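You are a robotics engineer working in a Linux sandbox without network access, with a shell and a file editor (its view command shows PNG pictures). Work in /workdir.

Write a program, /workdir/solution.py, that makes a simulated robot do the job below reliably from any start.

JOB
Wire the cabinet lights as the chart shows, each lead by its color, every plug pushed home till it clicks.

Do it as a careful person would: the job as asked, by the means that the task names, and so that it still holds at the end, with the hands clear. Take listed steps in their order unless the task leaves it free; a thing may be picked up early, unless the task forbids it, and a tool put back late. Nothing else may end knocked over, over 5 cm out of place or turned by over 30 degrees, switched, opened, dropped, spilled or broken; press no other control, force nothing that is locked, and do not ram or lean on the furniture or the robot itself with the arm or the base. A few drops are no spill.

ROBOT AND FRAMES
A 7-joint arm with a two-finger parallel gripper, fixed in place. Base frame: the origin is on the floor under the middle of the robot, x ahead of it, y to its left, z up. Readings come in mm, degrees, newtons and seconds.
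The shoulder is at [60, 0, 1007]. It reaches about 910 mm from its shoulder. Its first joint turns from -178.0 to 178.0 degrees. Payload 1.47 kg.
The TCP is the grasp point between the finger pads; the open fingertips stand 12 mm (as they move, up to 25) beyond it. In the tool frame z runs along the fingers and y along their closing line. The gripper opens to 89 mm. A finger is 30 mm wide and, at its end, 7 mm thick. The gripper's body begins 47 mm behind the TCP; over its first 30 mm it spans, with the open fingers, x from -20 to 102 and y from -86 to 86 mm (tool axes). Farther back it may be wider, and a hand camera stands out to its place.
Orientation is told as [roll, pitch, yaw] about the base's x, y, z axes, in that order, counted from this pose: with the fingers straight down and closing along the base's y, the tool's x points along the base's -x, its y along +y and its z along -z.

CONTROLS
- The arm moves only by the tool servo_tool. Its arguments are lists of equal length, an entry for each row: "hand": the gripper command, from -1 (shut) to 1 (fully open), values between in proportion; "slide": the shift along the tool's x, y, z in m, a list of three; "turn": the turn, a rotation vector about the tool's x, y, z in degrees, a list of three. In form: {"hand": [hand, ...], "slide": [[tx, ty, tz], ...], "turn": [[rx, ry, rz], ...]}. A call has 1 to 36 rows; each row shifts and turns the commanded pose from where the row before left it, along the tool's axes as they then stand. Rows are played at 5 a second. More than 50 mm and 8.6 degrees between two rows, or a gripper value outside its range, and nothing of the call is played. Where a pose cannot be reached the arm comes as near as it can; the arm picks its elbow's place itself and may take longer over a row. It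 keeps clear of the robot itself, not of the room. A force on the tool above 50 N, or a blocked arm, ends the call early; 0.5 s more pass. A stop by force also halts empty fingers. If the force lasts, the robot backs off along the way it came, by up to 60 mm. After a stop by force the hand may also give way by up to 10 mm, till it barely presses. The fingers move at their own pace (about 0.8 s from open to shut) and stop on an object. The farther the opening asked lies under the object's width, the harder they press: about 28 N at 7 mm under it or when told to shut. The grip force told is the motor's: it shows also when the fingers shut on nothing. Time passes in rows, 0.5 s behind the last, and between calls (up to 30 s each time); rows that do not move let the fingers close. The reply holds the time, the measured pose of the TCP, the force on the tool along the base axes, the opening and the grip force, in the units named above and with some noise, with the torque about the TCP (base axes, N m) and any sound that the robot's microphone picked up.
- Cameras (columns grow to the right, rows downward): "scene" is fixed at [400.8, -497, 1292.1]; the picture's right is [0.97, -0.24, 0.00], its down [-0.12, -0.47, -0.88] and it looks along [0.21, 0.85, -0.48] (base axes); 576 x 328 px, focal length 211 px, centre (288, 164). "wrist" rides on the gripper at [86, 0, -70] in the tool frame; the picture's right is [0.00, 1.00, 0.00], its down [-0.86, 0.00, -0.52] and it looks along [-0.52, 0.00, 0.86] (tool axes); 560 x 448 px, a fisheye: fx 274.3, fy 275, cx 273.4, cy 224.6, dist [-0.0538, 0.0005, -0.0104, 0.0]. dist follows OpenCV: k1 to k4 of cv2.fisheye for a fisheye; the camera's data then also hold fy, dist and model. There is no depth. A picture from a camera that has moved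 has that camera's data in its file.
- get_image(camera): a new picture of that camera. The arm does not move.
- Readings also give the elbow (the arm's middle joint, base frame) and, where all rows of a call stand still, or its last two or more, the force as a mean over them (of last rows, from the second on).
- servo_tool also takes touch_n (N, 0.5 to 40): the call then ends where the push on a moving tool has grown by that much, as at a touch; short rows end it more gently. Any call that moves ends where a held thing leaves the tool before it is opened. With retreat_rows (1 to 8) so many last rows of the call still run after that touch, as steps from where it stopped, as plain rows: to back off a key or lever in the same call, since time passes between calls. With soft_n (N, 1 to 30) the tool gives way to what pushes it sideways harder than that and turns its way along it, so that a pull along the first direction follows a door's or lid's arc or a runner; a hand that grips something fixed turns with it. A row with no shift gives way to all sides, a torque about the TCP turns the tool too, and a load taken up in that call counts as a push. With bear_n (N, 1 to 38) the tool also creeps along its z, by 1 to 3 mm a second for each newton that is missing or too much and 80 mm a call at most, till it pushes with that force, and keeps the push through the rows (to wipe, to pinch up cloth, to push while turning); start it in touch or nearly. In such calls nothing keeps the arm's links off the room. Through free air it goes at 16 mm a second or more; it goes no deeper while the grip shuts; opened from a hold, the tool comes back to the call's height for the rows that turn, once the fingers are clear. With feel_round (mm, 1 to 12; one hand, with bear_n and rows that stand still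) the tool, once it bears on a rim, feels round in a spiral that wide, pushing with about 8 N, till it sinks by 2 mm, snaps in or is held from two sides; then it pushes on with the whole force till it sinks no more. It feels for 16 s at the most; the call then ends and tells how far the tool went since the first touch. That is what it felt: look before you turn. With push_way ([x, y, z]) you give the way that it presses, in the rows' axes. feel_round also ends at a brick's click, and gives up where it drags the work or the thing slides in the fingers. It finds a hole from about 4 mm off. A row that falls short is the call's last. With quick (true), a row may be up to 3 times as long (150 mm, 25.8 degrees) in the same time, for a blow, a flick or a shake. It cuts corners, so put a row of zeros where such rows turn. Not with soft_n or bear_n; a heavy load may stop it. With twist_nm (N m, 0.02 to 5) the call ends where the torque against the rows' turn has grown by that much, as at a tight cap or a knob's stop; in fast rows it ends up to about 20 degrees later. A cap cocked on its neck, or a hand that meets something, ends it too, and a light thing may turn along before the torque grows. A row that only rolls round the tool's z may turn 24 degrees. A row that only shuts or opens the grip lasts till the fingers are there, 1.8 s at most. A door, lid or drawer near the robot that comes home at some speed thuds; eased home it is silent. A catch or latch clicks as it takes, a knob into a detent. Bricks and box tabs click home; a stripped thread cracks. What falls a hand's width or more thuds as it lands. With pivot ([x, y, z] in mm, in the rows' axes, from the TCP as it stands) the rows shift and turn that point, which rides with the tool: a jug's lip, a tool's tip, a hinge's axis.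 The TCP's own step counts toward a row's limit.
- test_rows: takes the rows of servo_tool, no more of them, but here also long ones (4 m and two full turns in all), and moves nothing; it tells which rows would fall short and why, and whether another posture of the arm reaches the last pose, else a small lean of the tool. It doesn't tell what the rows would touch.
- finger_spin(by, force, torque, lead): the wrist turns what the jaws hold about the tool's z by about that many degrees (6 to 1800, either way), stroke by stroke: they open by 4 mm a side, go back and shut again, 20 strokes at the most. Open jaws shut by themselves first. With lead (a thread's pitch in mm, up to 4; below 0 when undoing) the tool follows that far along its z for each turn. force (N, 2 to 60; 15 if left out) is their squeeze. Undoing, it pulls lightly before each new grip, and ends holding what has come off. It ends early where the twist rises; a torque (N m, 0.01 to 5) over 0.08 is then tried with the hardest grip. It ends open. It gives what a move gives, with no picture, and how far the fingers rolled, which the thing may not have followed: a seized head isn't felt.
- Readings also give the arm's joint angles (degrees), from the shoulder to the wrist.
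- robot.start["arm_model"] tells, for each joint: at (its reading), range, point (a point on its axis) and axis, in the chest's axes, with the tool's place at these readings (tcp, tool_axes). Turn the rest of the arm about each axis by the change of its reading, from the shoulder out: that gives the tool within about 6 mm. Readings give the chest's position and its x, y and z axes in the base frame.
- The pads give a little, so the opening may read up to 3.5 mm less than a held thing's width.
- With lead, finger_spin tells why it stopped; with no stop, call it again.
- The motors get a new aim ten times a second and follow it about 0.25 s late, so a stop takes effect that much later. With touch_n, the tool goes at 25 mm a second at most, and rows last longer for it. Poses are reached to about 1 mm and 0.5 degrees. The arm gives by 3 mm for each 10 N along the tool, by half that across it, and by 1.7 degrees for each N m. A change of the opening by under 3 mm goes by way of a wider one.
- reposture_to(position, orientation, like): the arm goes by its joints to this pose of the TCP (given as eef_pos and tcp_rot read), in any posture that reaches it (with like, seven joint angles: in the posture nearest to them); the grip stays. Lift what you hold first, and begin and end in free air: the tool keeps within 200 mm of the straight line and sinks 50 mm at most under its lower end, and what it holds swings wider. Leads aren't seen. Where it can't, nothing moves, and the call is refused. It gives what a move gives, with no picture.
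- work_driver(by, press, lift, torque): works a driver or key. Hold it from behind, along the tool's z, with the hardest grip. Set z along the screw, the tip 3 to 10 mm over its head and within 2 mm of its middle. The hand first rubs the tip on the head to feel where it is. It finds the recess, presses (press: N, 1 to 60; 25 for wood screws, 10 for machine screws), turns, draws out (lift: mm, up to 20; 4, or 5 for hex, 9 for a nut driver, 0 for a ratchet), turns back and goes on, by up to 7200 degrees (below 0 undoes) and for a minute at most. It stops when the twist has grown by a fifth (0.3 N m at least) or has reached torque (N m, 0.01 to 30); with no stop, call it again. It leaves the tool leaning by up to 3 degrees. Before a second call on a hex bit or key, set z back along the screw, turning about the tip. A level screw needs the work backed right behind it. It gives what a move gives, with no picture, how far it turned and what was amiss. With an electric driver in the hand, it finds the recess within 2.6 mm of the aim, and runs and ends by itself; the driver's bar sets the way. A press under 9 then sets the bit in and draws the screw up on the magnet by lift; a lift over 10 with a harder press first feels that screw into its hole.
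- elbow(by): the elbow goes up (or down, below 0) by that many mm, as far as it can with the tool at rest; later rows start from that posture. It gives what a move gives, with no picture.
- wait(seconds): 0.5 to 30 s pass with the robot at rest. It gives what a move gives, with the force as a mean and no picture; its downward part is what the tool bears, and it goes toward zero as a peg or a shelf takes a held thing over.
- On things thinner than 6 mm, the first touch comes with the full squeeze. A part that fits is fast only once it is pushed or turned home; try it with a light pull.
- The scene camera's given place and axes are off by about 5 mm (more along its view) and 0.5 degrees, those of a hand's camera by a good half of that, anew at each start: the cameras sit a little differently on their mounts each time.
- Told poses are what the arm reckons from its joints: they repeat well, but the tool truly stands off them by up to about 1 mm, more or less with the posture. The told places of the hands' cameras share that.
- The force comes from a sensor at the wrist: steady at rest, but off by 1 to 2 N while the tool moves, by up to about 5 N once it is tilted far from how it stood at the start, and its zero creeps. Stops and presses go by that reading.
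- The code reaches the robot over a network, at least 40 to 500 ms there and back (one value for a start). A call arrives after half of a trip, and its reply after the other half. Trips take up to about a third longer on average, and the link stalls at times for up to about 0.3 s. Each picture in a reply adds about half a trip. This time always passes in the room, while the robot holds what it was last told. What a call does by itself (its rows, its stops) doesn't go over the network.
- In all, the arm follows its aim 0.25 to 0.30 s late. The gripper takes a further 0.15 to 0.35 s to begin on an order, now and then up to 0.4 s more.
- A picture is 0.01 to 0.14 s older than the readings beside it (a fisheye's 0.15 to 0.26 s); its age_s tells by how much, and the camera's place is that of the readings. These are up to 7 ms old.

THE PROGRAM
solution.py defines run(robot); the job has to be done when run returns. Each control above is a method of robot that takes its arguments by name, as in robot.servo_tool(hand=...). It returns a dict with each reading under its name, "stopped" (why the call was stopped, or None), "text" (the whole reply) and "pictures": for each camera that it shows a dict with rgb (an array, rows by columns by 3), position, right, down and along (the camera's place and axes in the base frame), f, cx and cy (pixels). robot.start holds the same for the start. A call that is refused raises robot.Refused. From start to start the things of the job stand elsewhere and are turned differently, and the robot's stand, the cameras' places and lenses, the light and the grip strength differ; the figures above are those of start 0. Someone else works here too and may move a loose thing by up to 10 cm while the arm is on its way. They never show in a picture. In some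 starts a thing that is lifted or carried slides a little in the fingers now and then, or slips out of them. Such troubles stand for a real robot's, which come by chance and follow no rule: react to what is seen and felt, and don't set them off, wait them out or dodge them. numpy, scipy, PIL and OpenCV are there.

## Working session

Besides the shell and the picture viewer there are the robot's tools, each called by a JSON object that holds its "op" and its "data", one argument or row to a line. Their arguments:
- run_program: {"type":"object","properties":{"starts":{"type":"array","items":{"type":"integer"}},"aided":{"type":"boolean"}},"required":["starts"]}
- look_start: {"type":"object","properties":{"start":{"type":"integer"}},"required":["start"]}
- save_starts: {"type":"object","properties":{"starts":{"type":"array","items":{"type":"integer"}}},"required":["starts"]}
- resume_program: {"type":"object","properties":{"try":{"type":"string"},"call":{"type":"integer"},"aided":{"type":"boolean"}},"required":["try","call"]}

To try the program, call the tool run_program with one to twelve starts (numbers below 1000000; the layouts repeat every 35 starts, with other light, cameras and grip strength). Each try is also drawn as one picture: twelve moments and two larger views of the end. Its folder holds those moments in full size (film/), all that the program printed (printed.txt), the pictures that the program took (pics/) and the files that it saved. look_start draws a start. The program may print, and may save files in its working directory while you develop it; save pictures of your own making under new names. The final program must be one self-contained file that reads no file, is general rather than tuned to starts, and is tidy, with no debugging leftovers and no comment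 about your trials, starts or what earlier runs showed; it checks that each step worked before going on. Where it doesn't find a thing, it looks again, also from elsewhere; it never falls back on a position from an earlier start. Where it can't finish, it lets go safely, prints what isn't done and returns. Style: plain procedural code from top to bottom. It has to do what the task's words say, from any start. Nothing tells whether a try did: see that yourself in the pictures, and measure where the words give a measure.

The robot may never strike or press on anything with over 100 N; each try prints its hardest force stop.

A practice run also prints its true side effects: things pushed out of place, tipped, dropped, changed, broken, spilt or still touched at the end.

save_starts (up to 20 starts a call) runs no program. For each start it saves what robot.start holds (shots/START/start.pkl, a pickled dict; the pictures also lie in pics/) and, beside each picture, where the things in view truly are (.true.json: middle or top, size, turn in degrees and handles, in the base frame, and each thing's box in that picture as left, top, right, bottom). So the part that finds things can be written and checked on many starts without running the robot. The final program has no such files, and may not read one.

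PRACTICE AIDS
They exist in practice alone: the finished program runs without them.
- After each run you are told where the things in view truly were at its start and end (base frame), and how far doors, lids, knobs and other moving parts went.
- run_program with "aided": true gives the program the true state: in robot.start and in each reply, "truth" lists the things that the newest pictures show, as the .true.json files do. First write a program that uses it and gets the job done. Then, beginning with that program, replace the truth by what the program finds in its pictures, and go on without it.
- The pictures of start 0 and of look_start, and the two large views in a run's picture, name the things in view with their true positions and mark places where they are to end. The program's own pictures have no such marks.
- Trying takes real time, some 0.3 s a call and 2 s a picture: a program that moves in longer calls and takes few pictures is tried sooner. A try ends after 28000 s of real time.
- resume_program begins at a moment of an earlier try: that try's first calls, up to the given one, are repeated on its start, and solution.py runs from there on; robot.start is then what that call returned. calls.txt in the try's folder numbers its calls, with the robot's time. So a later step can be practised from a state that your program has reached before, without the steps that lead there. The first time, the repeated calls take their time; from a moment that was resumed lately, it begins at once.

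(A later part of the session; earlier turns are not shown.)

{"op": "run_program", "data": {
  "starts": [0,1,2,3,4,5,6,7,9,11,14,21],
  "aided": true
}}

```text
start 0: the program ran to its end; ended at 26 s after 22 calls; force stops 0; side effects: none; picture: runs/006_start0/film.png
truly, at the start (base frame, mm): red lead middle [200.0, 539.0, 743.0]; red plug middle [193.0, 662.0, 747.0], turned -29.0 degrees; red plug middle [308.0, 597.0, 747.0], turned -29.0 degrees; green lead middle [382.0, 306.0, 743.0]; green plug middle [425.0, 423.0, 747.0], turned -52.0 degrees; green plug middle [506.0, 319.0, 747.0], turned -52.0 degrees; yellow lead middle [432.0, 254.0, 744.0]; yellow plug middle [451.0, 376.0, 747.0], turned -42.0 degrees; yellow plug middle [549.0, 287.0, 747.0], turned -42.0 degrees; blue lead middle [520.0, 137.0, 743.0]; blue plug middle [577.0, 246.0, 747.0], turned -60.0 degrees; blue plug middle [643.0, 131.0, 747.0], turned -60.0 degrees
truly, at the end (base frame, mm): red lead middle [200.0, 539.0, 743.0]; red plug middle [193.0, 662.0, 747.0], turned -29.0 degrees; red plug middle [308.0, 597.0, 747.0], turned -29.0 degrees; green lead middle [382.0, 306.0, 743.0]; green plug middle [425.0, 423.0, 747.0], turned -52.0 degrees; green plug middle [506.0, 319.0, 747.0], turned -52.0 degrees; yellow lead middle [432.0, 254.0, 744.0]; yellow plug middle [451.0, 376.0, 747.0], turned -42.0 degrees; yellow plug middle [549.0, 287.0, 747.0], turned -42.0 degrees; blue lead middle [520.0, 137.0, 743.0]; blue plug middle [577.0, 246.0, 747.0], turned -60.0 degrees; blue plug middle [643.0, 131.0, 747.0], turned -60.0 degrees; wiring chart middle [704.0, 596.0, 873.0], turned -46.0 degrees
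move [-192.6  449.5  900. ] -> t=2.8 uvz=[-191.7  449.4  900.4] rot=[0.0, -18.0, 63.1] F=[ 0.1 -0.6 -0.8] M=[0.12, -0.09, -0.02] w=88.9 gf=0.1 stop=None pics=[]
move [  1.5 510.6 900. ] -> t=5.2 uvz=[  1.1 510.  899.4] rot=[0.1, -18.0, 37.8] F=[ 0.1 -0.4 -0.7] M=[0.06, -0.04, -0.01] w=88.9 gf=0.0 stop=None pics=[]
move [203.2 484.1 900. ] -> t=7.6 uvz=[203.5 484.8 900.5] rot=[0.0, -17.9, 12.9] F=[ 0.1 -0.5 -0.2] M=[0.08, -0.05, 0.03] w=88.9 gf=0.1 stop=None pics=[]
move [267.4 432.1 950. ] -> t=9.5 uvz=[266.9 431.7 950.1] rot=[-0.2, -0.1, 3.1] F=[ 0.2 -0.8  0.2] M=[0.11, -0.06, 0.01] w=88.9 gf=0.0 stop=None pics=[]
move [ 42.4 492.4 950. ] -> t=11.9 uvz=[ 42.2 492.4 950.1] rot=[-0.1, 0.0, 32.9] F=[ 0.6 -0.8 -0.2] M=[0.17, -0.03, 0.0] w=88.9 gf=0.1 stop=None pics=[]
move [-182.6  432.1  950. ] -> t=14.3 uvz=[-181.9  431.3  950.6] rot=[0.0, 0.0, 63.0] F=[ 0.2 -0.8  0. ] M=[0.12, -0.06, -0.01] w=88.9 gf=0.1 stop=None pics=[]
move [-170.  570.  840.] -> t=16.5 uvz=[-171.   570.1  840.1] rot=[0.0, -15.1, 45.3] F=[ 0.6 -0.2 -0.2] M=[0.09, 0.05, 0.02] w=88.9 gf=0.0 stop=None pics=[]
move [ 50. 570. 840.] -> t=18.9 uvz=[ 50.3 569.6 839.5] rot=[0.3, -15.0, 33.9] F=[-0.2 -0.5 -0.5] M=[0.05, -0.08, -0.02] w=88.9 gf=0.1 stop=None pics=[]
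move [280. 570. 840.] -> t=21.3 uvz=[280.4 570.3 839.6] rot=[-0.1, -15.0, 11.2] F=[ 0.2 -0.6 -0.3] M=[0.1, -0.06, 0.02] w=88.9 gf=0.1 stop=None pics=[]
move [ -0. 480. 820.] -> t=24.2 uvz=[-1.000e-01  4.794e+02  8.208e+02] rot=[-0.2, 0.2, 35.1] F=[ 0.3 -0.7  0.2] M=[0.11, -0.06, -0.01] w=88.9 gf=0.0 stop=None pics=[]
move [ -0. 480. 820.] -> t=26.2 uvz=[3.000e-01 4.803e+02 8.196e+02] rot=[0.2, -0.2, 35.1] F=[-0.3 -0.4  0.6] M=[0.04, -0.07, -0.01] w=30.4 gf=0.0 stop=None pics=[]

start 1: the program ran to its end; ended at 27 s after 22 calls; force stops 0; side effects: none; picture: runs/006_start1/film.png
truly, at the start (base frame, mm): red lead middle [271.0, 370.0, 743.0]; red plug middle [347.0, 467.0, 747.0], turned -70.0 degrees; red plug middle [391.0, 343.0, 747.0], turned -70.0 degrees; green lead middle [359.0, 322.0, 743.0]; green plug middle [378.0, 440.0, 747.0], turned -38.0 degrees; green plug middle [482.0, 358.0, 747.0], turned -38.0 degrees; yellow lead middle [375.0, 139.0, 742.0]; yellow plug middle [393.0, 260.0, 747.0], turned -41.0 degrees; yellow plug middle [492.0, 174.0, 747.0], turned -41.0 degrees; blue lead middle [550.0, 30.0, 743.0]; blue plug middle [541.0, 152.0, 747.0], turned -28.0 degrees; blue plug middle [657.0, 90.0, 747.0], turned -28.0 degrees; wiring chart middle [690.0, 587.0, 873.0], turned -53.0 degrees
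truly, at the end (base frame, mm): red lead middle [271.0, 370.0, 743.0]; red plug middle [347.0, 467.0, 747.0], turned -70.0 degrees; red plug middle [391.0, 343.0, 747.0], turned -70.0 degrees; green lead middle [359.0, 322.0, 743.0]; green plug middle [378.0, 440.0, 747.0], turned -38.0 degrees; yellow lead middle [375.0, 139.0, 742.0]; yellow plug middle [393.0, 260.0, 747.0], turned -41.0 degrees; yellow plug middle [492.0, 174.0, 747.0], turned -41.0 degrees; blue lead middle [550.0, 30.0, 743.0]; blue plug middle [541.0, 152.0, 747.0], turned -28.0 degrees; blue plug middle [657.0, 90.0, 747.0], turned -28.0 degrees; wiring chart middle [690.0, 587.0, 873.0], turned -53.0 degrees
move [-192.6  449.5  900. ] -> t=2.8 uvz=[-192.8  448.9  900.2] rot=[0.1, -18.0, 63.0] F=[ 0.4  1.2 -0.2] M=[-0.08, 0.16, 0.02] w=89.0 gf=0.0 stop=None pics=[]
move [  1.5 510.6 900. ] -> t=5.3 uvz=[  2.3 510.7 900. ] rot=[0.0, -18.1, 38.2] F=[-0.4  1.2  0.4] M=[-0.16, 0.11, -0.03] w=89.0 gf=0.1 stop=None pics=[]
move [203.2 484.1 900. ] -> t=7.7 uvz=[203.2 483.4 900.6] rot=[-0.4, -18.0, 12.9] F=[-0.8  0.8  0.1] M=[-0.16, 0.0, -0.05] w=89.0 gf=0.0 stop=None pics=[]
move [267.4 432.1 950. ] -> t=9.6 uvz=[266.9 431.8 950.6] rot=[0.2, 0.0, 3.3] F=[-0.   0.4  0. ] M=[-0.05, 0.05, 0.01] w=89.0 gf=0.1 stop=None pics=[]
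move [ 42.4 492.4 950. ] -> t=12.0 uvz=[ 43.2 493.5 949.2] rot=[0.0, 0.2, 32.6] F=[-0.2  0.2 -0.1] M=[-0.04, 0.0, 0.0] w=89.0 gf=0.1 stop=None pics=[]
move [-182.6  432.1  950. ] -> t=14.4 uvz=[-182.7  431.6  950.5] rot=[-0.1, -0.3, 63.0] F=[-0.4  0.4  0.1] M=[-0.07, 0.0, -0.01] w=89.0 gf=0.0 stop=None pics=[]
move [-170.  570.  840.] -> t=16.8 uvz=[-170.1  570.1  838.7] rot=[0.2, -14.7, 45.1] F=[-0.4  1.1  0.2] M=[-0.14, 0.08, -0.02] w=89.0 gf=0.2 stop=None pics=[]
move [ 50. 570. 840.] -> t=19.2 uvz=[ 50.2 569.8 841.3] rot=[-0.2, -15.3, 34.1] F=[-0.2  1.1  0.2] M=[-0.12, 0.1, -0.02] w=89.0 gf=0.0 stop=None pics=[]
move [280. 570. 840.] -> t=21.6 uvz=[279.7 570.5 839.5] rot=[0.2, -14.7, 11.4] F=[-0.6  0.6  0.4] M=[-0.12, 0.02, -0.04] w=89.0 gf=0.1 stop=None pics=[]
move [ -0. 480. 820.] -> t=24.5 uvz=[  0.  480.8 818.7] rot=[-0.2, 0.1, 34.9] F=[-0.2  0.4 -0.2] M=[-0.06, 0.01, 0.0] w=89.0 gf=0.1 stop=None pics=[]
move [ -0. 480. 820.] -> t=26.6 uvz=[-1.000e-01  4.802e+02  8.200e+02] rot=[-0.2, 0.1, 34.8] F=[-0.4  0.  -0.2] M=[-0.05, -0.05, 0.01] w=30.4 gf=0.1 stop=None pics=[]

start 2: the program ran to its end; ended at 31 s after 22 calls; force stops 0; side effects: none; picture: runs/006_start2/film.png
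truly, at the start (base frame, mm): red lead middle [258.0, 451.0, 743.0]; red plug middle [263.0, 573.0, 747.0], turned -35.0 degrees; red plug middle [372.0, 498.0, 747.0], turned -35.0 degrees; green lead middle [380.0, 306.0, 744.0]; green plug middle [365.0, 430.0, 747.0], turned -25.0 degrees; green plug middle [485.0, 374.0, 747.0], turned -25.0 degrees; yellow lead middle [446.0, 229.0, 743.0]; yellow plug middle [409.0, 346.0, 747.0], turned -15.0 degrees; yellow plug middle [537.0, 312.0, 747.0], turned -15.0 degrees; blue lead middle [623.0, 65.0, 743.0]; blue plug middle [660.0, 182.0, 747.0], turned -50.0 degrees; blue plug middle [745.0, 81.0, 747.0], turned -50.0 degrees
truly, at the end (base frame, mm): red lead middle [258.0, 451.0, 743.0]; red plug middle [263.0, 573.0, 747.0], turned -35.0 degrees; red plug middle [372.0, 498.0, 747.0], turned -35.0 degrees; green lead middle [380.0, 306.0, 744.0]; green plug middle [365.0, 430.0, 747.0], turned -25.0 degrees; green plug middle [485.0, 374.0, 747.0], turned -25.0 degrees; yellow lead middle [446.0, 229.0, 743.0]; yellow plug middle [409.0, 346.0, 747.0], turned -15.0 degrees; yellow plug middle [537.0, 312.0, 747.0], turned -15.0 degrees; blue lead middle [623.0, 65.0, 743.0]; blue plug middle [660.0, 182.0, 747.0], turned -50.0 degrees; blue plug middle [745.0, 81.0, 747.0], turned -50.0 degrees; wiring chart middle [663.0, 657.0, 873.0], turned -51.0 degrees
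move [-192.6  449.5  900. ] -> t=2.9 uvz=[-192.4  449.4  899.4] rot=[0.0, -18.0, 63.0] F=[ 0.2 -0.1  0.2] M=[0.01, 0.02, 0.0] w=88.8 gf=0.1 stop=None pics=[]
move [  1.5 510.6 900. ] -> t=5.8 uvz=[  1.3 510.6 901. ] rot=[0.2, -18.0, 37.9] F=[0.  0.1 0.2] M=[-0.02, 0.02, 0.0] w=88.8 gf=0.1 stop=None pics=[]
move [203.2 484.1 900. ] -> t=8.6 uvz=[203.2 484.3 900.2] rot=[0.1, -18.1, 13.3] F=[ 0.1  0.1 -0.1] M=[-0.01, 0.02, -0.01] w=88.8 gf=0.0 stop=None pics=[]
move [267.4 432.1 950. ] -> t=10.9 uvz=[266.8 431.4 950.5] rot=[-0.5, 0.0, 2.8] F=[0.2 0.1 0.1] M=[0.01, 0.04, 0.0] w=88.8 gf=0.0 stop=None pics=[]
move [ 42.4 492.4 950. ] -> t=13.8 uvz=[ 42.5 492.9 950.3] rot=[0.3, 0.0, 32.8] F=[0.3 0.  0.1] M=[0.02, 0.03, 0.0] w=88.8 gf=0.1 stop=None pics=[]
move [-182.6  432.1  950. ] -> t=16.6 uvz=[-182.7  432.5  949.2] rot=[-0.3, -0.2, 62.8] F=[0.2 0.2 0. ] M=[0.01, 0.04, 0.0] w=88.8 gf=0.0 stop=None pics=[]
move [-170.  570.  840.] -> t=19.2 uvz=[-170.3  569.4  839.7] rot=[0.3, -14.8, 45.3] F=[0.1 0.1 0.1] M=[0.0, 0.02, 0.0] w=88.8 gf=0.0 stop=None pics=[]
move [ 50. 570. 840.] -> t=22.1 uvz=[ 50.7 569.6 841.3] rot=[-0.4, -15.3, 34.0] F=[ 0.1 -0.3  0.4] M=[0.03, -0.01, 0.0] w=88.8 gf=0.0 stop=None pics=[]
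move [280. 570. 840.] -> t=24.9 uvz=[279.3 569.8 839. ] rot=[0.1, -14.7, 11.4] F=[ 0.2  0.1 -0.3] M=[0.01, 0.01, -0.01] w=88.8 gf=0.1 stop=None pics=[]
move [ -0. 480. 820.] -> t=28.1 uvz=[1.000e-01 4.816e+02 8.197e+02] rot=[-0.2, 0.0, 34.6] F=[ 0.1  0.1 -0.1] M=[0.01, 0.03, -0.01] w=88.8 gf=0.1 stop=None pics=[]
move [ -0. 480. 820.] -> t=30.6 uvz=[-6.000e-01  4.799e+02  8.195e+02] rot=[-0.1, 0.0, 35.1] F=[0.3 0.  0.1] M=[0.03, 0.04, 0.01] w=30.5 gf=0.0 stop=None pics=[]

start 3: the program ran to its end; ended at 28 s after 22 calls; force stops 0; side effects: none; picture: runs/006_start3/film.png
truly, at the start (base frame, mm): red lead middle [130.0, 385.0, 743.0]; red plug middle [246.0, 344.0, 747.0], turned -77.0 degrees; green lead middle [289.0, 224.0, 743.0]; green plug middle [353.0, 330.0, 747.0], turned -63.0 degrees; green plug middle [413.0, 213.0, 747.0], turned -68.0 degrees; yellow lead middle [378.0, 163.0, 744.0]; yellow plug middle [393.0, 285.0, 747.0], turned -40.0 degrees; yellow plug middle [494.0, 200.0, 747.0], turned -40.0 degrees; blue lead middle [393.0, 9.0, 735.0]; blue plug middle [475.0, 97.0, 747.0], turned -67.0 degrees; blue plug middle [505.0, -3.0, 747.0], turned -71.0 degrees; leg socket middle [739.0, -201.0, 758.0], turned -45.0 degrees; leg tube middle [810.0, -131.0, 791.0], turned -45.0 degrees; leg tube middle [873.0, -67.0, 791.0], turned -45.0 degrees; leg socket middle [806.0, -269.0, 758.0], turned -45.0 degrees
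truly, at the end (base frame, mm): red lead middle [130.0, 385.0, 743.0]; red plug middle [216.0, 473.0, 747.0], turned -77.0 degrees; red plug middle [246.0, 344.0, 747.0], turned -77.0 degrees; green lead middle [289.0, 224.0, 743.0]; green plug middle [353.0, 330.0, 747.0], turned -63.0 degrees; green plug middle [413.0, 213.0, 747.0], turned -68.0 degrees; yellow lead middle [378.0, 163.0, 744.0]; yellow plug middle [393.0, 285.0, 747.0], turned -40.0 degrees; yellow plug middle [494.0, 200.0, 747.0], turned -40.0 degrees; blue lead middle [393.0, 9.0, 735.0]; blue plug middle [475.0, 97.0, 747.0], turned -67.0 degrees; blue plug middle [505.0, -3.0, 747.0], turned -71.0 degrees; wiring chart middle [718.0, 479.0, 873.0], turned -53.0 degrees
move [-192.6  449.5  900. ] -> t=4.2 uvz=[-193.2  449.2  901.1] rot=[0.0, -18.2, 63.0] F=[0.1 0.1 0.1] M=[-0.02, 0.03, 0.0] w=88.7 gf=0.1 stop=None pics=[]
move [  1.5 510.6 900. ] -> t=6.5 uvz=[  2.1 510.8 899.4] rot=[0.3, -18.0, 38.2] F=[-0.1  0.3  0. ] M=[-0.05, 0.02, -0.01] w=88.7 gf=0.0 stop=None pics=[]
move [203.2 484.1 900. ] -> t=8.8 uvz=[203.3 483.2 900.4] rot=[-0.3, -18.1, 12.9] F=[-0.3 -0.   0.1] M=[-0.03, -0.03, -0.01] w=88.7 gf=0.2 stop=None pics=[]
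move [267.4 432.1 950. ] -> t=10.5 uvz=[267.3 432.  950.3] rot=[0.0, 0.1, 3.1] F=[-0.1  0.2 -0.2] M=[-0.03, 0.0, 0.0] w=88.7 gf=0.1 stop=None pics=[]
move [ 42.4 492.4 950. ] -> t=12.8 uvz=[ 42.  493.6 949.6] rot=[0.0, 0.2, 32.8] F=[-0.1  0.1  0. ] M=[-0.03, 0.0, -0.01] w=88.7 gf=0.0 stop=None pics=[]
move [-182.6  432.1  950. ] -> t=15.1 uvz=[-182.5  431.7  949.5] rot=[0.1, 0.0, 63.0] F=[0.  0.1 0. ] M=[-0.02, 0.02, 0.0] w=88.7 gf=0.1 stop=None pics=[]
move [-170.  570.  840.] -> t=19.1 uvz=[-169.6  570.4  840.1] rot=[-0.1, -15.3, 45.2] F=[-0.2  0.4 -0.1] M=[-0.05, 0.01, -0.01] w=88.7 gf=0.0 stop=None pics=[]
move [ 50. 570. 840.] -> t=21.4 uvz=[ 50.3 569.6 840.6] rot=[0.1, -15.0, 33.9] F=[-0.2  0.2  0. ] M=[-0.05, 0.0, -0.01] w=88.7 gf=0.0 stop=None pics=[]
move [280. 570. 840.] -> t=23.7 uvz=[279.9 570.  840.6] rot=[0.1, -15.0, 11.4] F=[-0.1  0.3 -0.1] M=[-0.05, 0.01, -0.01] w=88.7 gf=0.0 stop=None pics=[]
move [ -0. 480. 820.] -> t=26.4 uvz=[-6.000e-01  4.805e+02  8.190e+02] rot=[-0.2, 0.1, 34.8] F=[0.1 0.2 0. ] M=[-0.01, 0.04, 0.01] w=88.7 gf=0.0 stop=None pics=[]
move [ -0. 480. 820.] -> t=28.3 uvz=[2.000e-01 4.799e+02 8.202e+02] rot=[-0.2, 0.1, 34.8] F=[-0.1  0.1 -0.2] M=[-0.03, 0.0, 0.0] w=30.4 gf=0.1 stop=None pics=[]

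start 4: the program ran to its end; ended at 27 s after 22 calls; force stops 0; side effects: none; picture: runs/006_start4/film.png
truly, at the start (base frame, mm): red lead middle [388.0, 273.0, 743.0]; red plug middle [381.0, 396.0, 747.0], turned -29.0 degrees; red plug middle [496.0, 331.0, 747.0], turned -30.0 degrees; green lead middle [408.0, 213.0, 744.0]; green plug middle [417.0, 338.0, 747.0], turned -36.0 degrees; green plug middle [523.0, 259.0, 747.0], turned -37.0 degrees; yellow lead middle [525.0, 58.0, 743.0]; yellow plug middle [505.0, 179.0, 747.0], turned -24.0 degrees; yellow plug middle [626.0, 126.0, 747.0], turned -24.0 degrees; blue lead middle [548.0, -11.0, 744.0]; blue plug middle [532.0, 111.0, 747.0], turned -25.0 degrees; blue plug middle [652.0, 54.0, 747.0], turned -25.0 degrees
truly, at the end (base frame, mm): red lead middle [388.0, 273.0, 743.0]; red plug middle [381.0, 396.0, 747.0], turned -29.0 degrees; red plug middle [496.0, 331.0, 747.0], turned -30.0 degrees; green lead middle [408.0, 213.0, 744.0]; green plug middle [417.0, 338.0, 747.0], turned -36.0 degrees; green plug middle [523.0, 259.0, 747.0], turned -37.0 degrees; yellow lead middle [525.0, 58.0, 743.0]; yellow plug middle [505.0, 179.0, 747.0], turned -24.0 degrees; yellow plug middle [626.0, 126.0, 747.0], turned -24.0 degrees; blue lead middle [548.0, -11.0, 744.0]; blue plug middle [532.0, 111.0, 747.0], turned -25.0 degrees; blue plug middle [652.0, 54.0, 747.0], turned -25.0 degrees
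move [-192.6  449.5  900. ] -> t=2.8 uvz=[-192.8  449.5  899.8] rot=[0.2, -17.9, 62.9] F=[-0.1  0.1  0.1] M=[-0.01, -0.01, 0.0] w=88.8 gf=0.0 stop=None pics=[]
move [  1.5 510.6 900. ] -> t=5.3 uvz=[  1.6 510.3 900.4] rot=[-0.3, -18.1, 38.1] F=[0.2 0.5 0. ] M=[-0.03, 0.08, 0.02] w=88.8 gf=0.1 stop=None pics=[]
move [203.2 484.1 900. ] -> t=7.7 uvz=[203.2 484.6 900.2] rot=[0.4, -18.0, 13.1] F=[0.3 0.  0.1] M=[0.03, 0.02, 0.01] w=88.8 gf=0.0 stop=None pics=[]
move [267.4 432.1 950. ] -> t=9.6 uvz=[267.3 431.8 950.4] rot=[-0.1, 0.0, 2.8] F=[ 0.   0.1 -0.2] M=[-0.01, 0.02, 0.0] w=88.8 gf=0.1 stop=None pics=[]
move [ 42.4 492.4 950. ] -> t=12.0 uvz=[ 41.6 493.1 948.9] rot=[-0.1, 0.2, 32.9] F=[ 0.3  0.3 -0.5] M=[0.0, 0.05, 0.01] w=88.8 gf=0.0 stop=None pics=[]
move [-182.6  432.1  950. ] -> t=14.4 uvz=[-182.3  431.2  950.6] rot=[-0.3, 0.0, 63.1] F=[ 0.1 -0.1 -0.3] M=[0.01, -0.02, -0.01] w=88.8 gf=0.1 stop=None pics=[]
move [-170.  570.  840.] -> t=16.7 uvz=[-170.4  569.8  839.9] rot=[0.4, -14.7, 44.9] F=[-0.1 -0.1  0.2] M=[0.0, -0.02, 0.0] w=88.8 gf=0.1 stop=None pics=[]
move [ 50. 570. 840.] -> t=19.2 uvz=[ 50.1 570.6 839.9] rot=[0.1, -15.3, 34.1] F=[0.1 0.2 0. ] M=[-0.01, 0.02, -0.01] w=88.8 gf=0.2 stop=None pics=[]
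move [280. 570. 840.] -> t=21.6 uvz=[280.1 570.  840.4] rot=[0.2, -14.9, 11.2] F=[0.3 0.3 0.2] M=[0.0, 0.06, 0.01] w=88.8 gf=0.1 stop=None pics=[]
move [ -0. 480. 820.] -> t=24.5 uvz=[-4.000e-01  4.798e+02  8.191e+02] rot=[-0.4, -0.2, 34.7] F=[-0.1 -0.1 -0.4] M=[0.01, -0.03, 0.0] w=88.8 gf=0.1 stop=None pics=[]
move [ -0. 480. 820.] -> t=26.5 uvz=[1.000e-01 4.800e+02 8.201e+02] rot=[-0.1, 0.3, 35.2] F=[ 0.   0.  -0.1] M=[0.01, -0.01, 0.0] w=30.0 gf=0.1 stop=None pics=[]

start 5: the program ran to its end; ended at 25 s after 22 calls; force stops 0; side effects: none; picture: runs/006_start5/film.png
truly, at the start (base frame, mm): red lead middle [268.0, 273.0, 744.0]; red plug middle [288.0, 394.0, 747.0], turned -44.0 degrees; red plug middle [386.0, 306.0, 747.0], turned -40.0 degrees; green lead middle [333.0, 283.0, 743.0]; green plug middle [368.0, 402.0, 747.0], turned -48.0 degrees; green plug middle [456.0, 304.0, 747.0], turned -48.0 degrees; yellow lead middle [436.0, 119.0, 743.0]; yellow plug middle [474.0, 235.0, 747.0], turned -51.0 degrees; blue lead middle [610.0, -63.0, 743.0]
truly, at the end (base frame, mm): red lead middle [268.0, 273.0, 744.0]; red plug middle [288.0, 394.0, 747.0], turned -44.0 degrees; red plug middle [386.0, 306.0, 747.0], turned -40.0 degrees; green lead middle [333.0, 283.0, 743.0]; green plug middle [456.0, 304.0, 747.0], turned -48.0 degrees; yellow lead middle [436.0, 119.0, 743.0]; yellow plug middle [474.0, 235.0, 747.0], turned -51.0 degrees; yellow plug middle [558.0, 133.0, 747.0], turned -51.0 degrees; blue lead middle [610.0, -63.0, 743.0]; blue plug middle [618.0, 59.0, 747.0], turned -36.0 degrees; wiring chart middle [682.0, 456.0, 873.0], turned -48.0 degrees
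move [-192.6  449.5  900. ] -> t=2.8 uvz=[-192.5  449.6  900.1] rot=[0.1, -17.9, 63.0] F=[0.1 0.1 0. ] M=[0.0, 0.01, 0.01] w=88.8 gf=0.0 stop=None pics=[]
move [  1.5 510.6 900. ] -> t=5.2 uvz=[  2.2 510.5 899.9] rot=[0.0, -18.0, 37.9] F=[0.  0.  0.3] M=[0.0, 0.01, 0.0] w=88.8 gf=0.1 stop=None pics=[]
move [203.2 484.1 900. ] -> t=7.5 uvz=[202.6 484.6 900.2] rot=[0.1, -18.3, 12.9] F=[-0.1 -0.1  0.2] M=[-0.01, 0.01, 0.0] w=88.8 gf=0.2 stop=None pics=[]
move [267.4 432.1 950. ] -> t=9.2 uvz=[267.4 432.9 950.3] rot=[-0.1, 0.3, 3.2] F=[-0.1 -0.1 -0.2] M=[0.0, -0.01, 0.0] w=88.8 gf=0.1 stop=None pics=[]
move [ 42.4 492.4 950. ] -> t=11.6 uvz=[ 42.6 492.1 949.4] rot=[-0.2, 0.0, 33.1] F=[-0.1 -0.3 -0.1] M=[0.02, -0.04, 0.0] w=88.8 gf=0.1 stop=None pics=[]
move [-182.6  432.1  950. ] -> t=13.9 uvz=[-182.9  432.5  950.5] rot=[0.1, -0.4, 62.9] F=[-0.1 -0.1  0.3] M=[0.0, -0.02, 0.0] w=88.8 gf=0.0 stop=None pics=[]
move [-170.  570.  840.] -> t=16.0 uvz=[-169.2  569.4  839.3] rot=[-0.3, -14.8, 45.3] F=[ 0.2 -0.1  0.2] M=[0.01, 0.02, 0.01] w=88.8 gf=0.1 stop=None pics=[]
move [ 50. 570. 840.] -> t=18.3 uvz=[ 49.5 568.8 839.9] rot=[0.2, -14.9, 34.0] F=[-0.1  0.1  0.2] M=[-0.05, 0.01, -0.01] w=88.8 gf=0.0 stop=None pics=[]
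move [280. 570. 840.] -> t=20.7 uvz=[280.4 569.9 839.8] rot=[0.0, -15.0, 10.9] F=[0.  0.1 0.2] M=[-0.02, 0.03, 0.0] w=88.8 gf=0.0 stop=None pics=[]
move [ -0. 480. 820.] -> t=23.4 uvz=[4.000e-01 4.786e+02 8.194e+02] rot=[-0.1, 0.2, 35.1] F=[ 0.4 -0.1 -0.1] M=[0.04, 0.04, 0.0] w=88.8 gf=0.1 stop=None pics=[]
move [ -0. 480. 820.] -> t=25.3 uvz=[-3.000e-01  4.804e+02  8.205e+02] rot=[0.2, -0.2, 35.0] F=[ 0.1 -0.1 -0.1] M=[0.04, 0.0, 0.0] w=30.0 gf=0.1 stop=None pics=[]

start 6: the program ran to its end; ended at 29 s after 22 calls; force stops 0; side effects: none; picture: runs/006_start6/film.png
truly, at the start (base frame, mm): red lead middle [244.0, 506.0, 743.0]; red plug middle [240.0, 628.0, 747.0], turned -30.0 degrees; red plug middle [354.0, 562.0, 747.0], turned -30.0 degrees; green lead middle [417.0, 265.0, 744.0]; green plug middle [444.0, 386.0, 747.0], turned -44.0 degrees; green plug middle [539.0, 294.0, 747.0], turned -44.0 degrees; yellow lead middle [485.0, 229.0, 743.0]; yellow plug middle [503.0, 351.0, 747.0], turned -41.0 degrees; yellow plug middle [602.0, 265.0, 747.0], turned -41.0 degrees; blue lead middle [609.0, 69.0, 743.0]; blue plug middle [658.0, 182.0, 747.0], turned -56.0 degrees; blue plug middle [732.0, 72.0, 747.0], turned -56.0 degrees
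truly, at the end (base frame, mm): red lead middle [244.0, 506.0, 743.0]; red plug middle [240.0, 628.0, 747.0], turned -30.0 degrees; red plug middle [354.0, 562.0, 747.0], turned -30.0 degrees; green lead middle [417.0, 265.0, 744.0]; green plug middle [444.0, 386.0, 747.0], turned -44.0 degrees; green plug middle [539.0, 294.0, 747.0], turned -44.0 degrees; yellow lead middle [485.0, 229.0, 743.0]; yellow plug middle [503.0, 351.0, 747.0], turned -41.0 degrees; yellow plug middle [602.0, 265.0, 747.0], turned -41.0 degrees; blue lead middle [609.0, 69.0, 743.0]; blue plug middle [658.0, 182.0, 747.0], turned -56.0 degrees; blue plug middle [732.0, 72.0, 747.0], turned -56.0 degrees
move [-192.6  449.5  900. ] -> t=3.6 uvz=[-192.7  449.8  900.1] rot=[0.3, -18.1, 62.9] F=[-0.1  0.5  0.3] M=[-0.06, 0.05, 0.01] w=88.8 gf=0.1 stop=None pics=[]
move [  1.5 510.6 900. ] -> t=6.2 uvz=[  1.8 510.2 900.9] rot=[-0.4, -18.2, 38.3] F=[-0.3  0.6  0.2] M=[-0.09, 0.04, -0.01] w=88.8 gf=0.0 stop=None pics=[]
move [203.2 484.1 900. ] -> t=8.7 uvz=[202.8 482.8 899.6] rot=[0.2, -17.9, 12.5] F=[-0.7  0.7  0. ] M=[-0.14, 0.0, -0.05] w=88.8 gf=0.1 stop=None pics=[]
move [267.4 432.1 950. ] -> t=10.7 uvz=[267.6 433.4 950.4] rot=[-0.1, 0.2, 3.2] F=[-0.1  0.1  0.3] M=[-0.01, 0.0, 0.01] w=88.8 gf=0.0 stop=None pics=[]
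move [ 42.4 492.4 950. ] -> t=13.2 uvz=[ 42.6 491.9 949.2] rot=[-0.2, 0.1, 32.9] F=[0.1 0.2 0.5] M=[-0.01, 0.04, 0.0] w=88.8 gf=0.2 stop=None pics=[]
move [-182.6  432.1  950. ] -> t=15.8 uvz=[-183.1  431.8  950. ] rot=[-0.2, -0.2, 63.0] F=[0.1 0.1 0.5] M=[0.0, 0.01, 0.01] w=88.8 gf=0.1 stop=None pics=[]
move [-170.  570.  840.] -> t=18.2 uvz=[-169.4  570.   839.4] rot=[0.1, -14.9, 45.0] F=[-0.2  0.5  0.2] M=[-0.07, 0.04, -0.01] w=88.8 gf=0.1 stop=None pics=[]
move [ 50. 570. 840.] -> t=20.7 uvz=[ 49.4 569.9 840.5] rot=[-0.1, -15.1, 34.4] F=[-0.7  0.6  0.1] M=[-0.13, 0.0, -0.03] w=88.8 gf=0.2 stop=None pics=[]
move [280. 570. 840.] -> t=23.2 uvz=[280.3 569.5 838.7] rot=[0.1, -14.8, 11.1] F=[-0.5  0.5  0.1] M=[-0.09, 0.02, -0.02] w=88.8 gf=0.0 stop=None pics=[]
move [ -0. 480. 820.] -> t=26.1 uvz=[-1.000e-01  4.806e+02  8.200e+02] rot=[-0.1, 0.1, 35.1] F=[0.  0.  0.2] M=[0.0, 0.0, 0.0] w=88.8 gf=0.1 stop=None pics=[]
move [ -0. 480. 820.] -> t=28.3 uvz=[-1.000e-01  4.799e+02  8.201e+02] rot=[0.1, 0.0, 35.1] F=[ 0.1 -0.1  0.3] M=[0.03, -0.01, 0.0] w=30.0 gf=0.1 stop=None pics=[]

start 7: the program ran to its end; ended at 34 s after 22 calls; force stops 0; side effects: none; picture: runs/006_start7/film.png
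truly, at the start (base frame, mm): red lead middle [38.0, 424.0, 742.0]; red plug middle [92.0, 535.0, 747.0], turned -58.0 degrees; red plug middle [160.0, 422.0, 747.0], turned -58.0 degrees; green lead middle [153.0, 413.0, 743.0]; green plug middle [227.0, 513.0, 747.0], turned -69.0 degrees; green plug middle [275.0, 390.0, 747.0], turned -69.0 degrees; yellow lead middle [363.0, 264.0, 743.0]; yellow plug middle [384.0, 385.0, 747.0], turned -43.0 degrees; yellow plug middle [482.0, 295.0, 747.0], turned -42.0 degrees; blue lead middle [371.0, 189.0, 744.0]; blue plug middle [423.0, 300.0, 747.0], turned -58.0 degrees; blue plug middle [493.0, 188.0, 747.0], turned -57.0 degrees; leg socket middle [633.0, -95.0, 758.0], turned -45.0 degrees; leg tube middle [704.0, -25.0, 791.0], turned -45.0 degrees
truly, at the end (base frame, mm): red lead middle [38.0, 424.0, 742.0]; red plug middle [92.0, 535.0, 747.0], turned -58.0 degrees; red plug middle [160.0, 422.0, 747.0], turned -58.0 degrees; green lead middle [153.0, 413.0, 743.0]; green plug middle [227.0, 513.0, 747.0], turned -69.0 degrees; green plug middle [275.0, 390.0, 747.0], turned -69.0 degrees; yellow lead middle [363.0, 264.0, 743.0]; yellow plug middle [384.0, 385.0, 747.0], turned -43.0 degrees; yellow plug middle [482.0, 295.0, 747.0], turned -42.0 degrees; blue lead middle [371.0, 189.0, 744.0]; blue plug middle [423.0, 300.0, 747.0], turned -58.0 degrees; blue plug middle [493.0, 188.0, 747.0], turned -57.0 degrees; wiring chart middle [548.0, 656.0, 873.0], turned -58.0 degrees
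move [-192.6  449.5  900. ] -> t=3.6 uvz=[-192.4  449.4  900.6] rot=[0.0, -18.1, 63.0] F=[-0.1 -0.4 -0.2] M=[0.04, -0.06, -0.01] w=88.8 gf=0.0 stop=None pics=[]
move [  1.5 510.6 900. ] -> t=6.6 uvz=[  1.5 511.  899.9] rot=[0.2, -18.1, 38.2] F=[-0.4 -0.1  0. ] M=[-0.04, -0.04, -0.01] w=88.8 gf=0.2 stop=None pics=[]
move [203.2 484.1 900. ] -> t=9.7 uvz=[202.9 482.3 900.5] rot=[-0.1, -17.9, 12.9] F=[-0.4 -0.1 -0.3] M=[-0.02, -0.05, -0.02] w=88.8 gf=0.1 stop=None pics=[]
move [267.4 432.1 950. ] -> t=12.1 uvz=[267.5 433.4 949.9] rot=[-0.1, -0.2, 3.1] F=[0.1 0.1 0. ] M=[-0.01, 0.04, 0.0] w=88.8 gf=0.0 stop=None pics=[]
move [ 42.4 492.4 950. ] -> t=15.2 uvz=[ 41.9 493.1 950.4] rot=[0.0, 0.2, 32.8] F=[-0.4  0.3 -0.1] M=[-0.08, -0.01, 0.01] w=88.8 gf=0.2 stop=None pics=[]
move [-182.6  432.1  950. ] -> t=18.4 uvz=[-182.2  431.5  950.5] rot=[0.0, -0.1, 63.0] F=[-0.1 -0.3  0.2] M=[0.02, -0.06, 0.0] w=88.8 gf=0.0 stop=None pics=[]
move [-170.  570.  840.] -> t=21.2 uvz=[-169.8  570.   839.4] rot=[-0.1, -14.8, 45.1] F=[-0.4 -0.1  0.1] M=[-0.03, -0.03, -0.02] w=88.8 gf=0.1 stop=None pics=[]
move [ 50. 570. 840.] -> t=24.2 uvz=[ 49.9 569.6 839.4] rot=[0.0, -15.0, 34.3] F=[ 0.1 -0.2 -0.1] M=[0.03, -0.02, -0.01] w=88.8 gf=0.0 stop=None pics=[]
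move [280. 570. 840.] -> t=27.3 uvz=[280.4 569.7 839.3] rot=[0.1, -14.9, 10.9] F=[-0.2  0.1  0. ] M=[-0.03, -0.02, -0.01] w=88.8 gf=0.1 stop=None pics=[]
move [ -0. 480. 820.] -> t=30.7 uvz=[2.000e-01 4.792e+02 8.199e+02] rot=[0.2, -0.2, 35.2] F=[-0.1 -0.  -0.3] M=[-0.02, -0.02, 0.0] w=88.8 gf=0.2 stop=None pics=[]
move [ -0. 480. 820.] -> t=33.4 uvz=[-1.000e-01  4.804e+02  8.199e+02] rot=[-0.3, -0.1, 34.8] F=[-0.3  0.3 -0.3] M=[-0.07, -0.01, 0.0] w=30.0 gf=0.1 stop=None pics=[]

start 9: the program ran to its end; ended at 33 s after 22 calls; force stops 0; side effects: none; picture: runs/006_start9/film.png
truly, at the start (base frame, mm): red lead middle [146.0, 411.0, 743.0]; red plug middle [165.0, 532.0, 747.0], turned -41.0 degrees; red plug middle [264.0, 445.0, 747.0], turned -41.0 degrees; green lead middle [334.0, 280.0, 743.0]; green plug middle [341.0, 404.0, 747.0], turned -35.0 degrees; green plug middle [448.0, 328.0, 747.0], turned -35.0 degrees; yellow lead middle [356.0, 136.0, 744.0]; yellow plug middle [417.0, 243.0, 747.0], turned -62.0 degrees; yellow plug middle [478.0, 126.0, 747.0], turned -62.0 degrees; blue lead middle [455.0, 100.0, 743.0]; blue plug middle [465.0, 223.0, 747.0], turned -37.0 degrees; blue plug middle [570.0, 142.0, 747.0], turned -37.0 degrees
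truly, at the end (base frame, mm): red lead middle [146.0, 411.0, 743.0]; red plug middle [165.0, 532.0, 747.0], turned -41.0 degrees; red plug middle [264.0, 445.0, 747.0], turned -41.0 degrees; green lead middle [334.0, 280.0, 743.0]; green plug middle [341.0, 404.0, 747.0], turned -35.0 degrees; green plug middle [448.0, 328.0, 747.0], turned -35.0 degrees; yellow lead middle [356.0, 136.0, 744.0]; yellow plug middle [417.0, 243.0, 747.0], turned -62.0 degrees; yellow plug middle [478.0, 126.0, 747.0], turned -62.0 degrees; blue lead middle [455.0, 100.0, 743.0]; blue plug middle [465.0, 223.0, 747.0], turned -37.0 degrees; blue plug middle [570.0, 142.0, 747.0], turned -37.0 degrees; wiring chart middle [595.0, 563.0, 873.0], turned -42.0 degrees
move [-192.6  449.5  900. ] -> t=3.3 uvz=[-192.8  448.9  900.5] rot=[0.0, -18.2, 62.9] F=[-0.1 -0.4  0.2] M=[0.02, -0.03, 0.0] w=88.8 gf=0.1 stop=None pics=[]
move [  1.5 510.6 900. ] -> t=6.3 uvz=[  1.6 511.6 899.7] rot=[-0.1, -18.0, 38.2] F=[-0.4 -0.5  0.6] M=[0.0, -0.06, -0.01] w=88.8 gf=0.1 stop=None pics=[]
move [203.2 484.1 900. ] -> t=9.2 uvz=[203.1 483.9 900.2] rot=[0.0, -17.9, 13.2] F=[-0.3 -0.4  0.6] M=[0.0, -0.03, 0.0] w=88.8 gf=0.1 stop=None pics=[]
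move [267.4 432.1 950. ] -> t=11.6 uvz=[267.4 432.5 950. ] rot=[-0.2, 0.0, 2.8] F=[-0.3 -0.   0.2] M=[-0.03, -0.03, 0.0] w=88.8 gf=0.2 stop=None pics=[]
move [ 42.4 492.4 950. ] -> t=14.7 uvz=[ 41.9 491.8 950.4] rot=[-0.2, 0.1, 33.0] F=[-0.2 -0.1  0.2] M=[-0.01, -0.03, 0.0] w=88.8 gf=0.0 stop=None pics=[]
move [-182.6  432.1  950. ] -> t=17.6 uvz=[-182.4  431.9  950.8] rot=[0.1, -0.2, 63.2] F=[-0.1 -0.1  0.3] M=[0.0, -0.03, 0.0] w=88.8 gf=0.0 stop=None pics=[]
move [-170.  570.  840.] -> t=20.3 uvz=[-169.5  570.4  840.2] rot=[0.3, -15.1, 44.7] F=[-0.3 -0.3  0.6] M=[-0.01, -0.03, -0.01] w=88.8 gf=0.1 stop=None pics=[]
move [ 50. 570. 840.] -> t=23.4 uvz=[ 50.1 570.4 840.7] rot=[0.0, -15.0, 34.3] F=[-0.5 -0.2  0.3] M=[-0.03, -0.05, -0.01] w=88.8 gf=0.0 stop=None pics=[]
move [280. 570. 840.] -> t=26.3 uvz=[279.6 569.5 840.9] rot=[-0.3, -15.0, 11.3] F=[-0.4 -0.3  0.5] M=[-0.02, -0.04, 0.0] w=88.8 gf=0.0 stop=None pics=[]
move [ -0. 480. 820.] -> t=29.6 uvz=[-1.000e-01  4.801e+02  8.205e+02] rot=[0.1, -0.1, 34.8] F=[-0.2  0.1  0.2] M=[-0.03, -0.01, 0.0] w=88.8 gf=0.1 stop=None pics=[]
move [ -0. 480. 820.] -> t=32.2 uvz=[1.000e-01 4.805e+02 8.193e+02] rot=[0.1, -0.1, 35.3] F=[-0.4  0.1  0.2] M=[-0.05, -0.02, 0.0] w=30.0 gf=0.1 stop=None pics=[]

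start 11: the program ran to its end; ended at 35 s after 22 calls; force stops 0; side effects: none; picture: runs/006_start11/film.png
truly, at the start (base frame, mm): red lead middle [177.0, 319.0, 741.0]; red plug middle [213.0, 436.0, 747.0], turned -49.0 degrees; red plug middle [299.0, 336.0, 747.0], turned -49.0 degrees; green lead middle [361.0, 301.0, 743.0]; green plug middle [405.0, 420.0, 747.0], turned -54.0 degrees; green plug middle [482.0, 313.0, 747.0], turned -54.0 degrees; yellow lead middle [448.0, 105.0, 743.0]; yellow plug middle [449.0, 228.0, 747.0], turned -33.0 degrees; yellow plug middle [560.0, 156.0, 747.0], turned -33.0 degrees; blue lead middle [532.0, -23.0, 741.0]; blue plug middle [580.0, 90.0, 747.0], turned -56.0 degrees; blue plug middle [655.0, -19.0, 747.0], turned -56.0 degrees
truly, at the end (base frame, mm): red lead middle [177.0, 319.0, 741.0]; red plug middle [213.0, 436.0, 747.0], turned -49.0 degrees; red plug middle [299.0, 336.0, 747.0], turned -49.0 degrees; green lead middle [361.0, 301.0, 743.0]; green plug middle [405.0, 420.0, 747.0], turned -54.0 degrees; green plug middle [482.0, 313.0, 747.0], turned -54.0 degrees; yellow lead middle [448.0, 105.0, 743.0]; yellow plug middle [449.0, 228.0, 747.0], turned -33.0 degrees; yellow plug middle [560.0, 156.0, 747.0], turned -33.0 degrees; blue lead middle [532.0, -23.0, 741.0]; blue plug middle [580.0, 90.0, 747.0], turned -56.0 degrees; blue plug middle [655.0, -19.0, 747.0], turned -56.0 degrees; wiring chart middle [640.0, 592.0, 873.0], turned -40.0 degrees
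move [-192.6  449.5  900. ] -> t=4.1 uvz=[-192.4  449.2  900. ] rot=[-0.1, -17.9, 62.8] F=[-0.8  0.1 -1.2] M=[-0.04, -0.1, -0.03] w=88.8 gf=0.0 stop=None pics=[]
move [  1.5 510.6 900. ] -> t=7.3 uvz=[  2.2 511.6 899.7] rot=[0.1, -17.9, 38.3] F=[-1.  -0.1 -1.1] M=[-0.05, -0.15, -0.04] w=88.8 gf=0.0 stop=None pics=[]
move [203.2 484.1 900. ] -> t=10.4 uvz=[202.4 482.6 900. ] rot=[0.1, -18.1, 12.8] F=[-0.7  0.1 -1. ] M=[-0.07, -0.11, -0.03] w=88.8 gf=0.0 stop=None pics=[]
move [267.4 432.1 950. ] -> t=12.9 uvz=[267.4 433.2 950.8] rot=[0.0, 0.0, 3.3] F=[0.  0.1 0.1] M=[-0.02, 0.01, 0.0] w=88.8 gf=0.1 stop=None pics=[]
move [ 42.4 492.4 950. ] -> t=15.9 uvz=[ 42.7 493.4 949. ] rot=[0.0, 0.0, 32.7] F=[ 0.1  0.1 -0.1] M=[0.0, 0.01, 0.0] w=88.8 gf=0.0 stop=None pics=[]
move [-182.6  432.1  950. ] -> t=19.0 uvz=[-183.1  431.9  950.1] rot=[-0.2, 0.2, 62.8] F=[ 0.1  0.1 -0.2] M=[0.0, 0.03, 0.0] w=88.8 gf=0.0 stop=None pics=[]
move [-170.  570.  840.] -> t=21.9 uvz=[-170.1  569.8  840.1] rot=[0.2, -14.9, 45.2] F=[-0.7  0.1 -0.9] M=[-0.06, -0.07, -0.02] w=88.8 gf=0.1 stop=None pics=[]
move [ 50. 570. 840.] -> t=25.0 uvz=[ 49.9 570.1 840.1] rot=[0.1, -15.1, 34.2] F=[-0.5  0.1 -1. ] M=[-0.04, -0.08, -0.01] w=88.8 gf=0.1 stop=None pics=[]
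move [280. 570. 840.] -> t=28.1 uvz=[279.8 569.3 839.6] rot=[-0.3, -15.0, 11.3] F=[-0.4  0.1 -0.9] M=[-0.03, -0.07, 0.0] w=88.8 gf=0.0 stop=None pics=[]
move [ -0. 480. 820.] -> t=31.6 uvz=[1.000e-01 4.803e+02 8.212e+02] rot=[0.0, -0.4, 35.0] F=[-0.  -0.1 -0.2] M=[0.02, -0.02, 0.0] w=88.8 gf=0.1 stop=None pics=[]
move [ -0. 480. 820.] -> t=34.4 uvz=[-4.000e-01  4.806e+02  8.202e+02] rot=[0.3, 0.3, 35.0] F=[ 0.1  0.1 -0.1] M=[0.01, 0.02, 0.0] w=30.0 gf=0.2 stop=None pics=[]

start 14: the program ran to its end; ended at 36 s after 22 calls; force stops 0; side effects: none; picture: runs/006_start14/film.png
truly, at the start (base frame, mm): red lead middle [164.0, 500.0, 743.0]; red plug middle [237.0, 599.0, 747.0], turned -69.0 degrees; red plug middle [285.0, 476.0, 747.0], turned -69.0 degrees; green lead middle [379.0, 303.0, 743.0]; green plug middle [395.0, 427.0, 747.0], turned -39.0 degrees; green plug middle [497.0, 343.0, 747.0], turned -39.0 degrees; yellow lead middle [417.0, 310.0, 744.0]; yellow plug middle [489.0, 411.0, 747.0], turned -71.0 degrees; yellow plug middle [533.0, 287.0, 747.0], turned -71.0 degrees; blue lead middle [398.0, 158.0, 738.0]; blue plug middle [463.0, 262.0, 747.0], turned -65.0 degrees; blue plug middle [520.0, 142.0, 747.0], turned -65.0 degrees; leg socket middle [739.0, -60.0, 758.0], turned -45.0 degrees
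truly, at the end (base frame, mm): red lead middle [164.0, 500.0, 743.0]; red plug middle [237.0, 599.0, 747.0], turned -69.0 degrees; red plug middle [285.0, 476.0, 747.0], turned -69.0 degrees; green lead middle [379.0, 303.0, 743.0]; green plug middle [497.0, 343.0, 747.0], turned -39.0 degrees; yellow lead middle [417.0, 310.0, 744.0]; yellow plug middle [489.0, 411.0, 747.0], turned -71.0 degrees; yellow plug middle [533.0, 287.0, 747.0], turned -71.0 degrees; blue lead middle [398.0, 158.0, 738.0]; blue plug middle [463.0, 262.0, 747.0], turned -65.0 degrees; blue plug middle [520.0, 142.0, 747.0], turned -65.0 degrees
move [-192.6  449.5  900. ] -> t=4.0 uvz=[-192.9  449.4  899.7] rot=[-0.2, -18.0, 63.1] F=[0.2 0.2 0. ] M=[0.01, 0.04, 0.0] w=88.8 gf=0.1 stop=None pics=[]
move [  1.5 510.6 900. ] -> t=7.2 uvz=[  2.5 510.2 899.5] rot=[0.0, -18.0, 38.1] F=[ 0.1 -0.4  0.5] M=[0.04, -0.02, -0.01] w=88.8 gf=0.1 stop=None pics=[]
move [203.2 484.1 900. ] -> t=10.5 uvz=[202.7 482.7 899.3] rot=[0.3, -17.7, 12.7] F=[ 0.1 -0.3  0.5] M=[0.03, 0.01, 0.0] w=88.8 gf=0.1 stop=None pics=[]
move [267.4 432.1 950. ] -> t=13.1 uvz=[267.6 432.6 950.2] rot=[-0.1, -0.4, 3.1] F=[ 0.6 -0.1  0.5] M=[0.06, 0.04, 0.0] w=88.8 gf=0.1 stop=None pics=[]
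move [ 42.4 492.4 950. ] -> t=16.3 uvz=[ 42.1 492.7 950.6] rot=[0.2, 0.0, 32.9] F=[0.1 0.1 0. ] M=[0.01, 0.0, -0.01] w=88.8 gf=0.2 stop=None pics=[]
move [-182.6  432.1  950. ] -> t=19.5 uvz=[-183.2  432.4  949.3] rot=[0.1, 0.3, 63.1] F=[0.1 0.  0. ] M=[0.01, 0.01, 0.0] w=88.8 gf=0.0 stop=None pics=[]
move [-170.  570.  840.] -> t=22.5 uvz=[-168.6  569.9  840.2] rot=[0.0, -15.1, 44.9] F=[ 0.4 -0.2  0.2] M=[0.07, 0.02, 0.01] w=88.8 gf=0.0 stop=None pics=[]
move [ 50. 570. 840.] -> t=25.7 uvz=[ 49.9 570.3 840.5] rot=[-0.2, -14.8, 34.1] F=[ 0.7 -0.1  0.2] M=[0.1, 0.07, 0.02] w=88.8 gf=0.0 stop=None pics=[]
move [280. 570. 840.] -> t=29.0 uvz=[280.4 570.7 839.4] rot=[0.3, -15.2, 11.2] F=[ 0.5 -0.4 -0.2] M=[0.1, 0.02, 0.01] w=88.8 gf=0.1 stop=None pics=[]
move [ -0. 480. 820.] -> t=32.6 uvz=[-6.000e-01  4.802e+02  8.201e+02] rot=[-0.3, 0.1, 35.0] F=[ 0.2 -0.2 -0.2] M=[0.06, 0.0, 0.0] w=88.8 gf=0.1 stop=None pics=[]
move [ -0. 480. 820.] -> t=35.4 uvz=[  1.1 479.5 820.2] rot=[0.2, 0.1, 34.9] F=[ 0.1  0.  -0.3] M=[0.02, 0.01, -0.01] w=29.6 gf=0.0 stop=None pics=[]

start 21: the program ran to its end; ended at 29 s after 22 calls; force stops 0; side effects: none; picture: runs/006_start21/film.png
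truly, at the start (base frame, mm): red lead middle [127.0, 446.0, 743.0]; red plug middle [177.0, 558.0, 747.0], turned -56.0 degrees; red plug middle [250.0, 449.0, 747.0], turned -56.0 degrees; green lead middle [354.0, 246.0, 743.0]; green plug middle [357.0, 370.0, 747.0], turned -34.0 degrees; green plug middle [467.0, 297.0, 747.0], turned -34.0 degrees; yellow lead middle [416.0, 194.0, 744.0]; yellow plug middle [406.0, 316.0, 747.0], turned -28.0 degrees; yellow plug middle [522.0, 254.0, 747.0], turned -28.0 degrees; blue lead middle [417.0, -21.0, 736.0]; blue plug middle [420.0, 101.0, 747.0], turned -34.0 degrees; blue plug middle [530.0, 26.0, 747.0], turned -34.0 degrees; wiring chart middle [548.0, 605.0, 873.0], turned -51.0 degrees
truly, at the end (base frame, mm): red lead middle [127.0, 446.0, 743.0]; red plug middle [177.0, 558.0, 747.0], turned -56.0 degrees; red plug middle [250.0, 449.0, 747.0], turned -56.0 degrees; green lead middle [354.0, 246.0, 743.0]; green plug middle [357.0, 370.0, 747.0], turned -34.0 degrees; green plug middle [467.0, 297.0, 747.0], turned -34.0 degrees; yellow lead middle [416.0, 194.0, 744.0]; yellow plug middle [406.0, 316.0, 747.0], turned -28.0 degrees; yellow plug middle [522.0, 254.0, 747.0], turned -28.0 degrees; blue lead middle [417.0, -21.0, 736.0]; blue plug middle [420.0, 101.0, 747.0], turned -34.0 degrees; blue plug middle [530.0, 26.0, 747.0], turned -34.0 degrees; wiring chart middle [548.0, 605.0, 873.0], turned -51.0 degrees
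move [-192.6  449.5  900. ] -> t=2.9 uvz=[-192.8  449.3  900. ] rot=[0.1, -18.0, 63.1] F=[ 0.1 -0.4  0.3] M=[0.05, -0.03, -0.02] w=88.7 gf=0.0 stop=None pics=[]
move [  1.5 510.6 900. ] -> t=5.5 uvz=[  2.  509.7 900.7] rot=[-0.1, -18.2, 38.1] F=[ 0.1 -0.3  0. ] M=[0.04, -0.01, -0.01] w=88.7 gf=0.1 stop=None pics=[]
move [203.2 484.1 900. ] -> t=8.1 uvz=[202.7 483.9 898.9] rot=[0.1, -17.9, 12.8] F=[ 0.5  0.1 -0.1] M=[0.02, 0.06, 0.0] w=88.7 gf=0.1 stop=None pics=[]
move [267.4 432.1 950. ] -> t=10.1 uvz=[266.8 432.3 951.2] rot=[-0.1, -0.1, 2.8] F=[-0.2  0.1  0.1] M=[-0.03, -0.01, -0.01] w=88.7 gf=0.1 stop=None pics=[]
move [ 42.4 492.4 950. ] -> t=12.8 uvz=[ 42.5 492.5 950.1] rot=[0.2, 0.4, 33.1] F=[0.1 0.  0.5] M=[0.01, 0.01, -0.01] w=88.7 gf=0.1 stop=None pics=[]
move [-182.6  432.1  950. ] -> t=15.4 uvz=[-182.4  431.8  948.3] rot=[-0.4, 0.1, 62.9] F=[0.1 0.1 0.2] M=[0.0, 0.02, -0.01] w=88.7 gf=0.0 stop=None pics=[]
move [-170.  570.  840.] -> t=17.8 uvz=[-170.6  570.1  840.5] rot=[0.5, -15.2, 45.2] F=[ 0.1 -0.2  0.3] M=[0.02, 0.0, -0.02] w=88.7 gf=0.1 stop=None pics=[]
move [ 50. 570. 840.] -> t=20.4 uvz=[ 50.4 569.2 841.2] rot=[-0.4, -15.2, 34.1] F=[-0.  -0.3  0.3] M=[0.01, -0.01, -0.01] w=88.7 gf=0.1 stop=None pics=[]
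move [280. 570. 840.] -> t=23.1 uvz=[280.  569.6 839.4] rot=[0.2, -14.6, 11.3] F=[ 0.1 -0.1 -0.2] M=[0.04, 0.0, -0.01] w=88.7 gf=0.0 stop=None pics=[]
move [ -0. 480. 820.] -> t=26.1 uvz=[-6.00e-01  4.81e+02  8.19e+02] rot=[-0.3, 0.0, 34.9] F=[ 0.1  0.1 -0.1] M=[0.02, 0.04, 0.01] w=88.7 gf=0.2 stop=None pics=[]
move [ -0. 480. 820.] -> t=28.3 uvz=[-5.000e-01  4.802e+02  8.198e+02] rot=[0.0, -0.1, 34.9] F=[0.  0.  0.2] M=[0.0, 0.01, -0.01] w=30.1 gf=0.0 stop=None pics=[]
```

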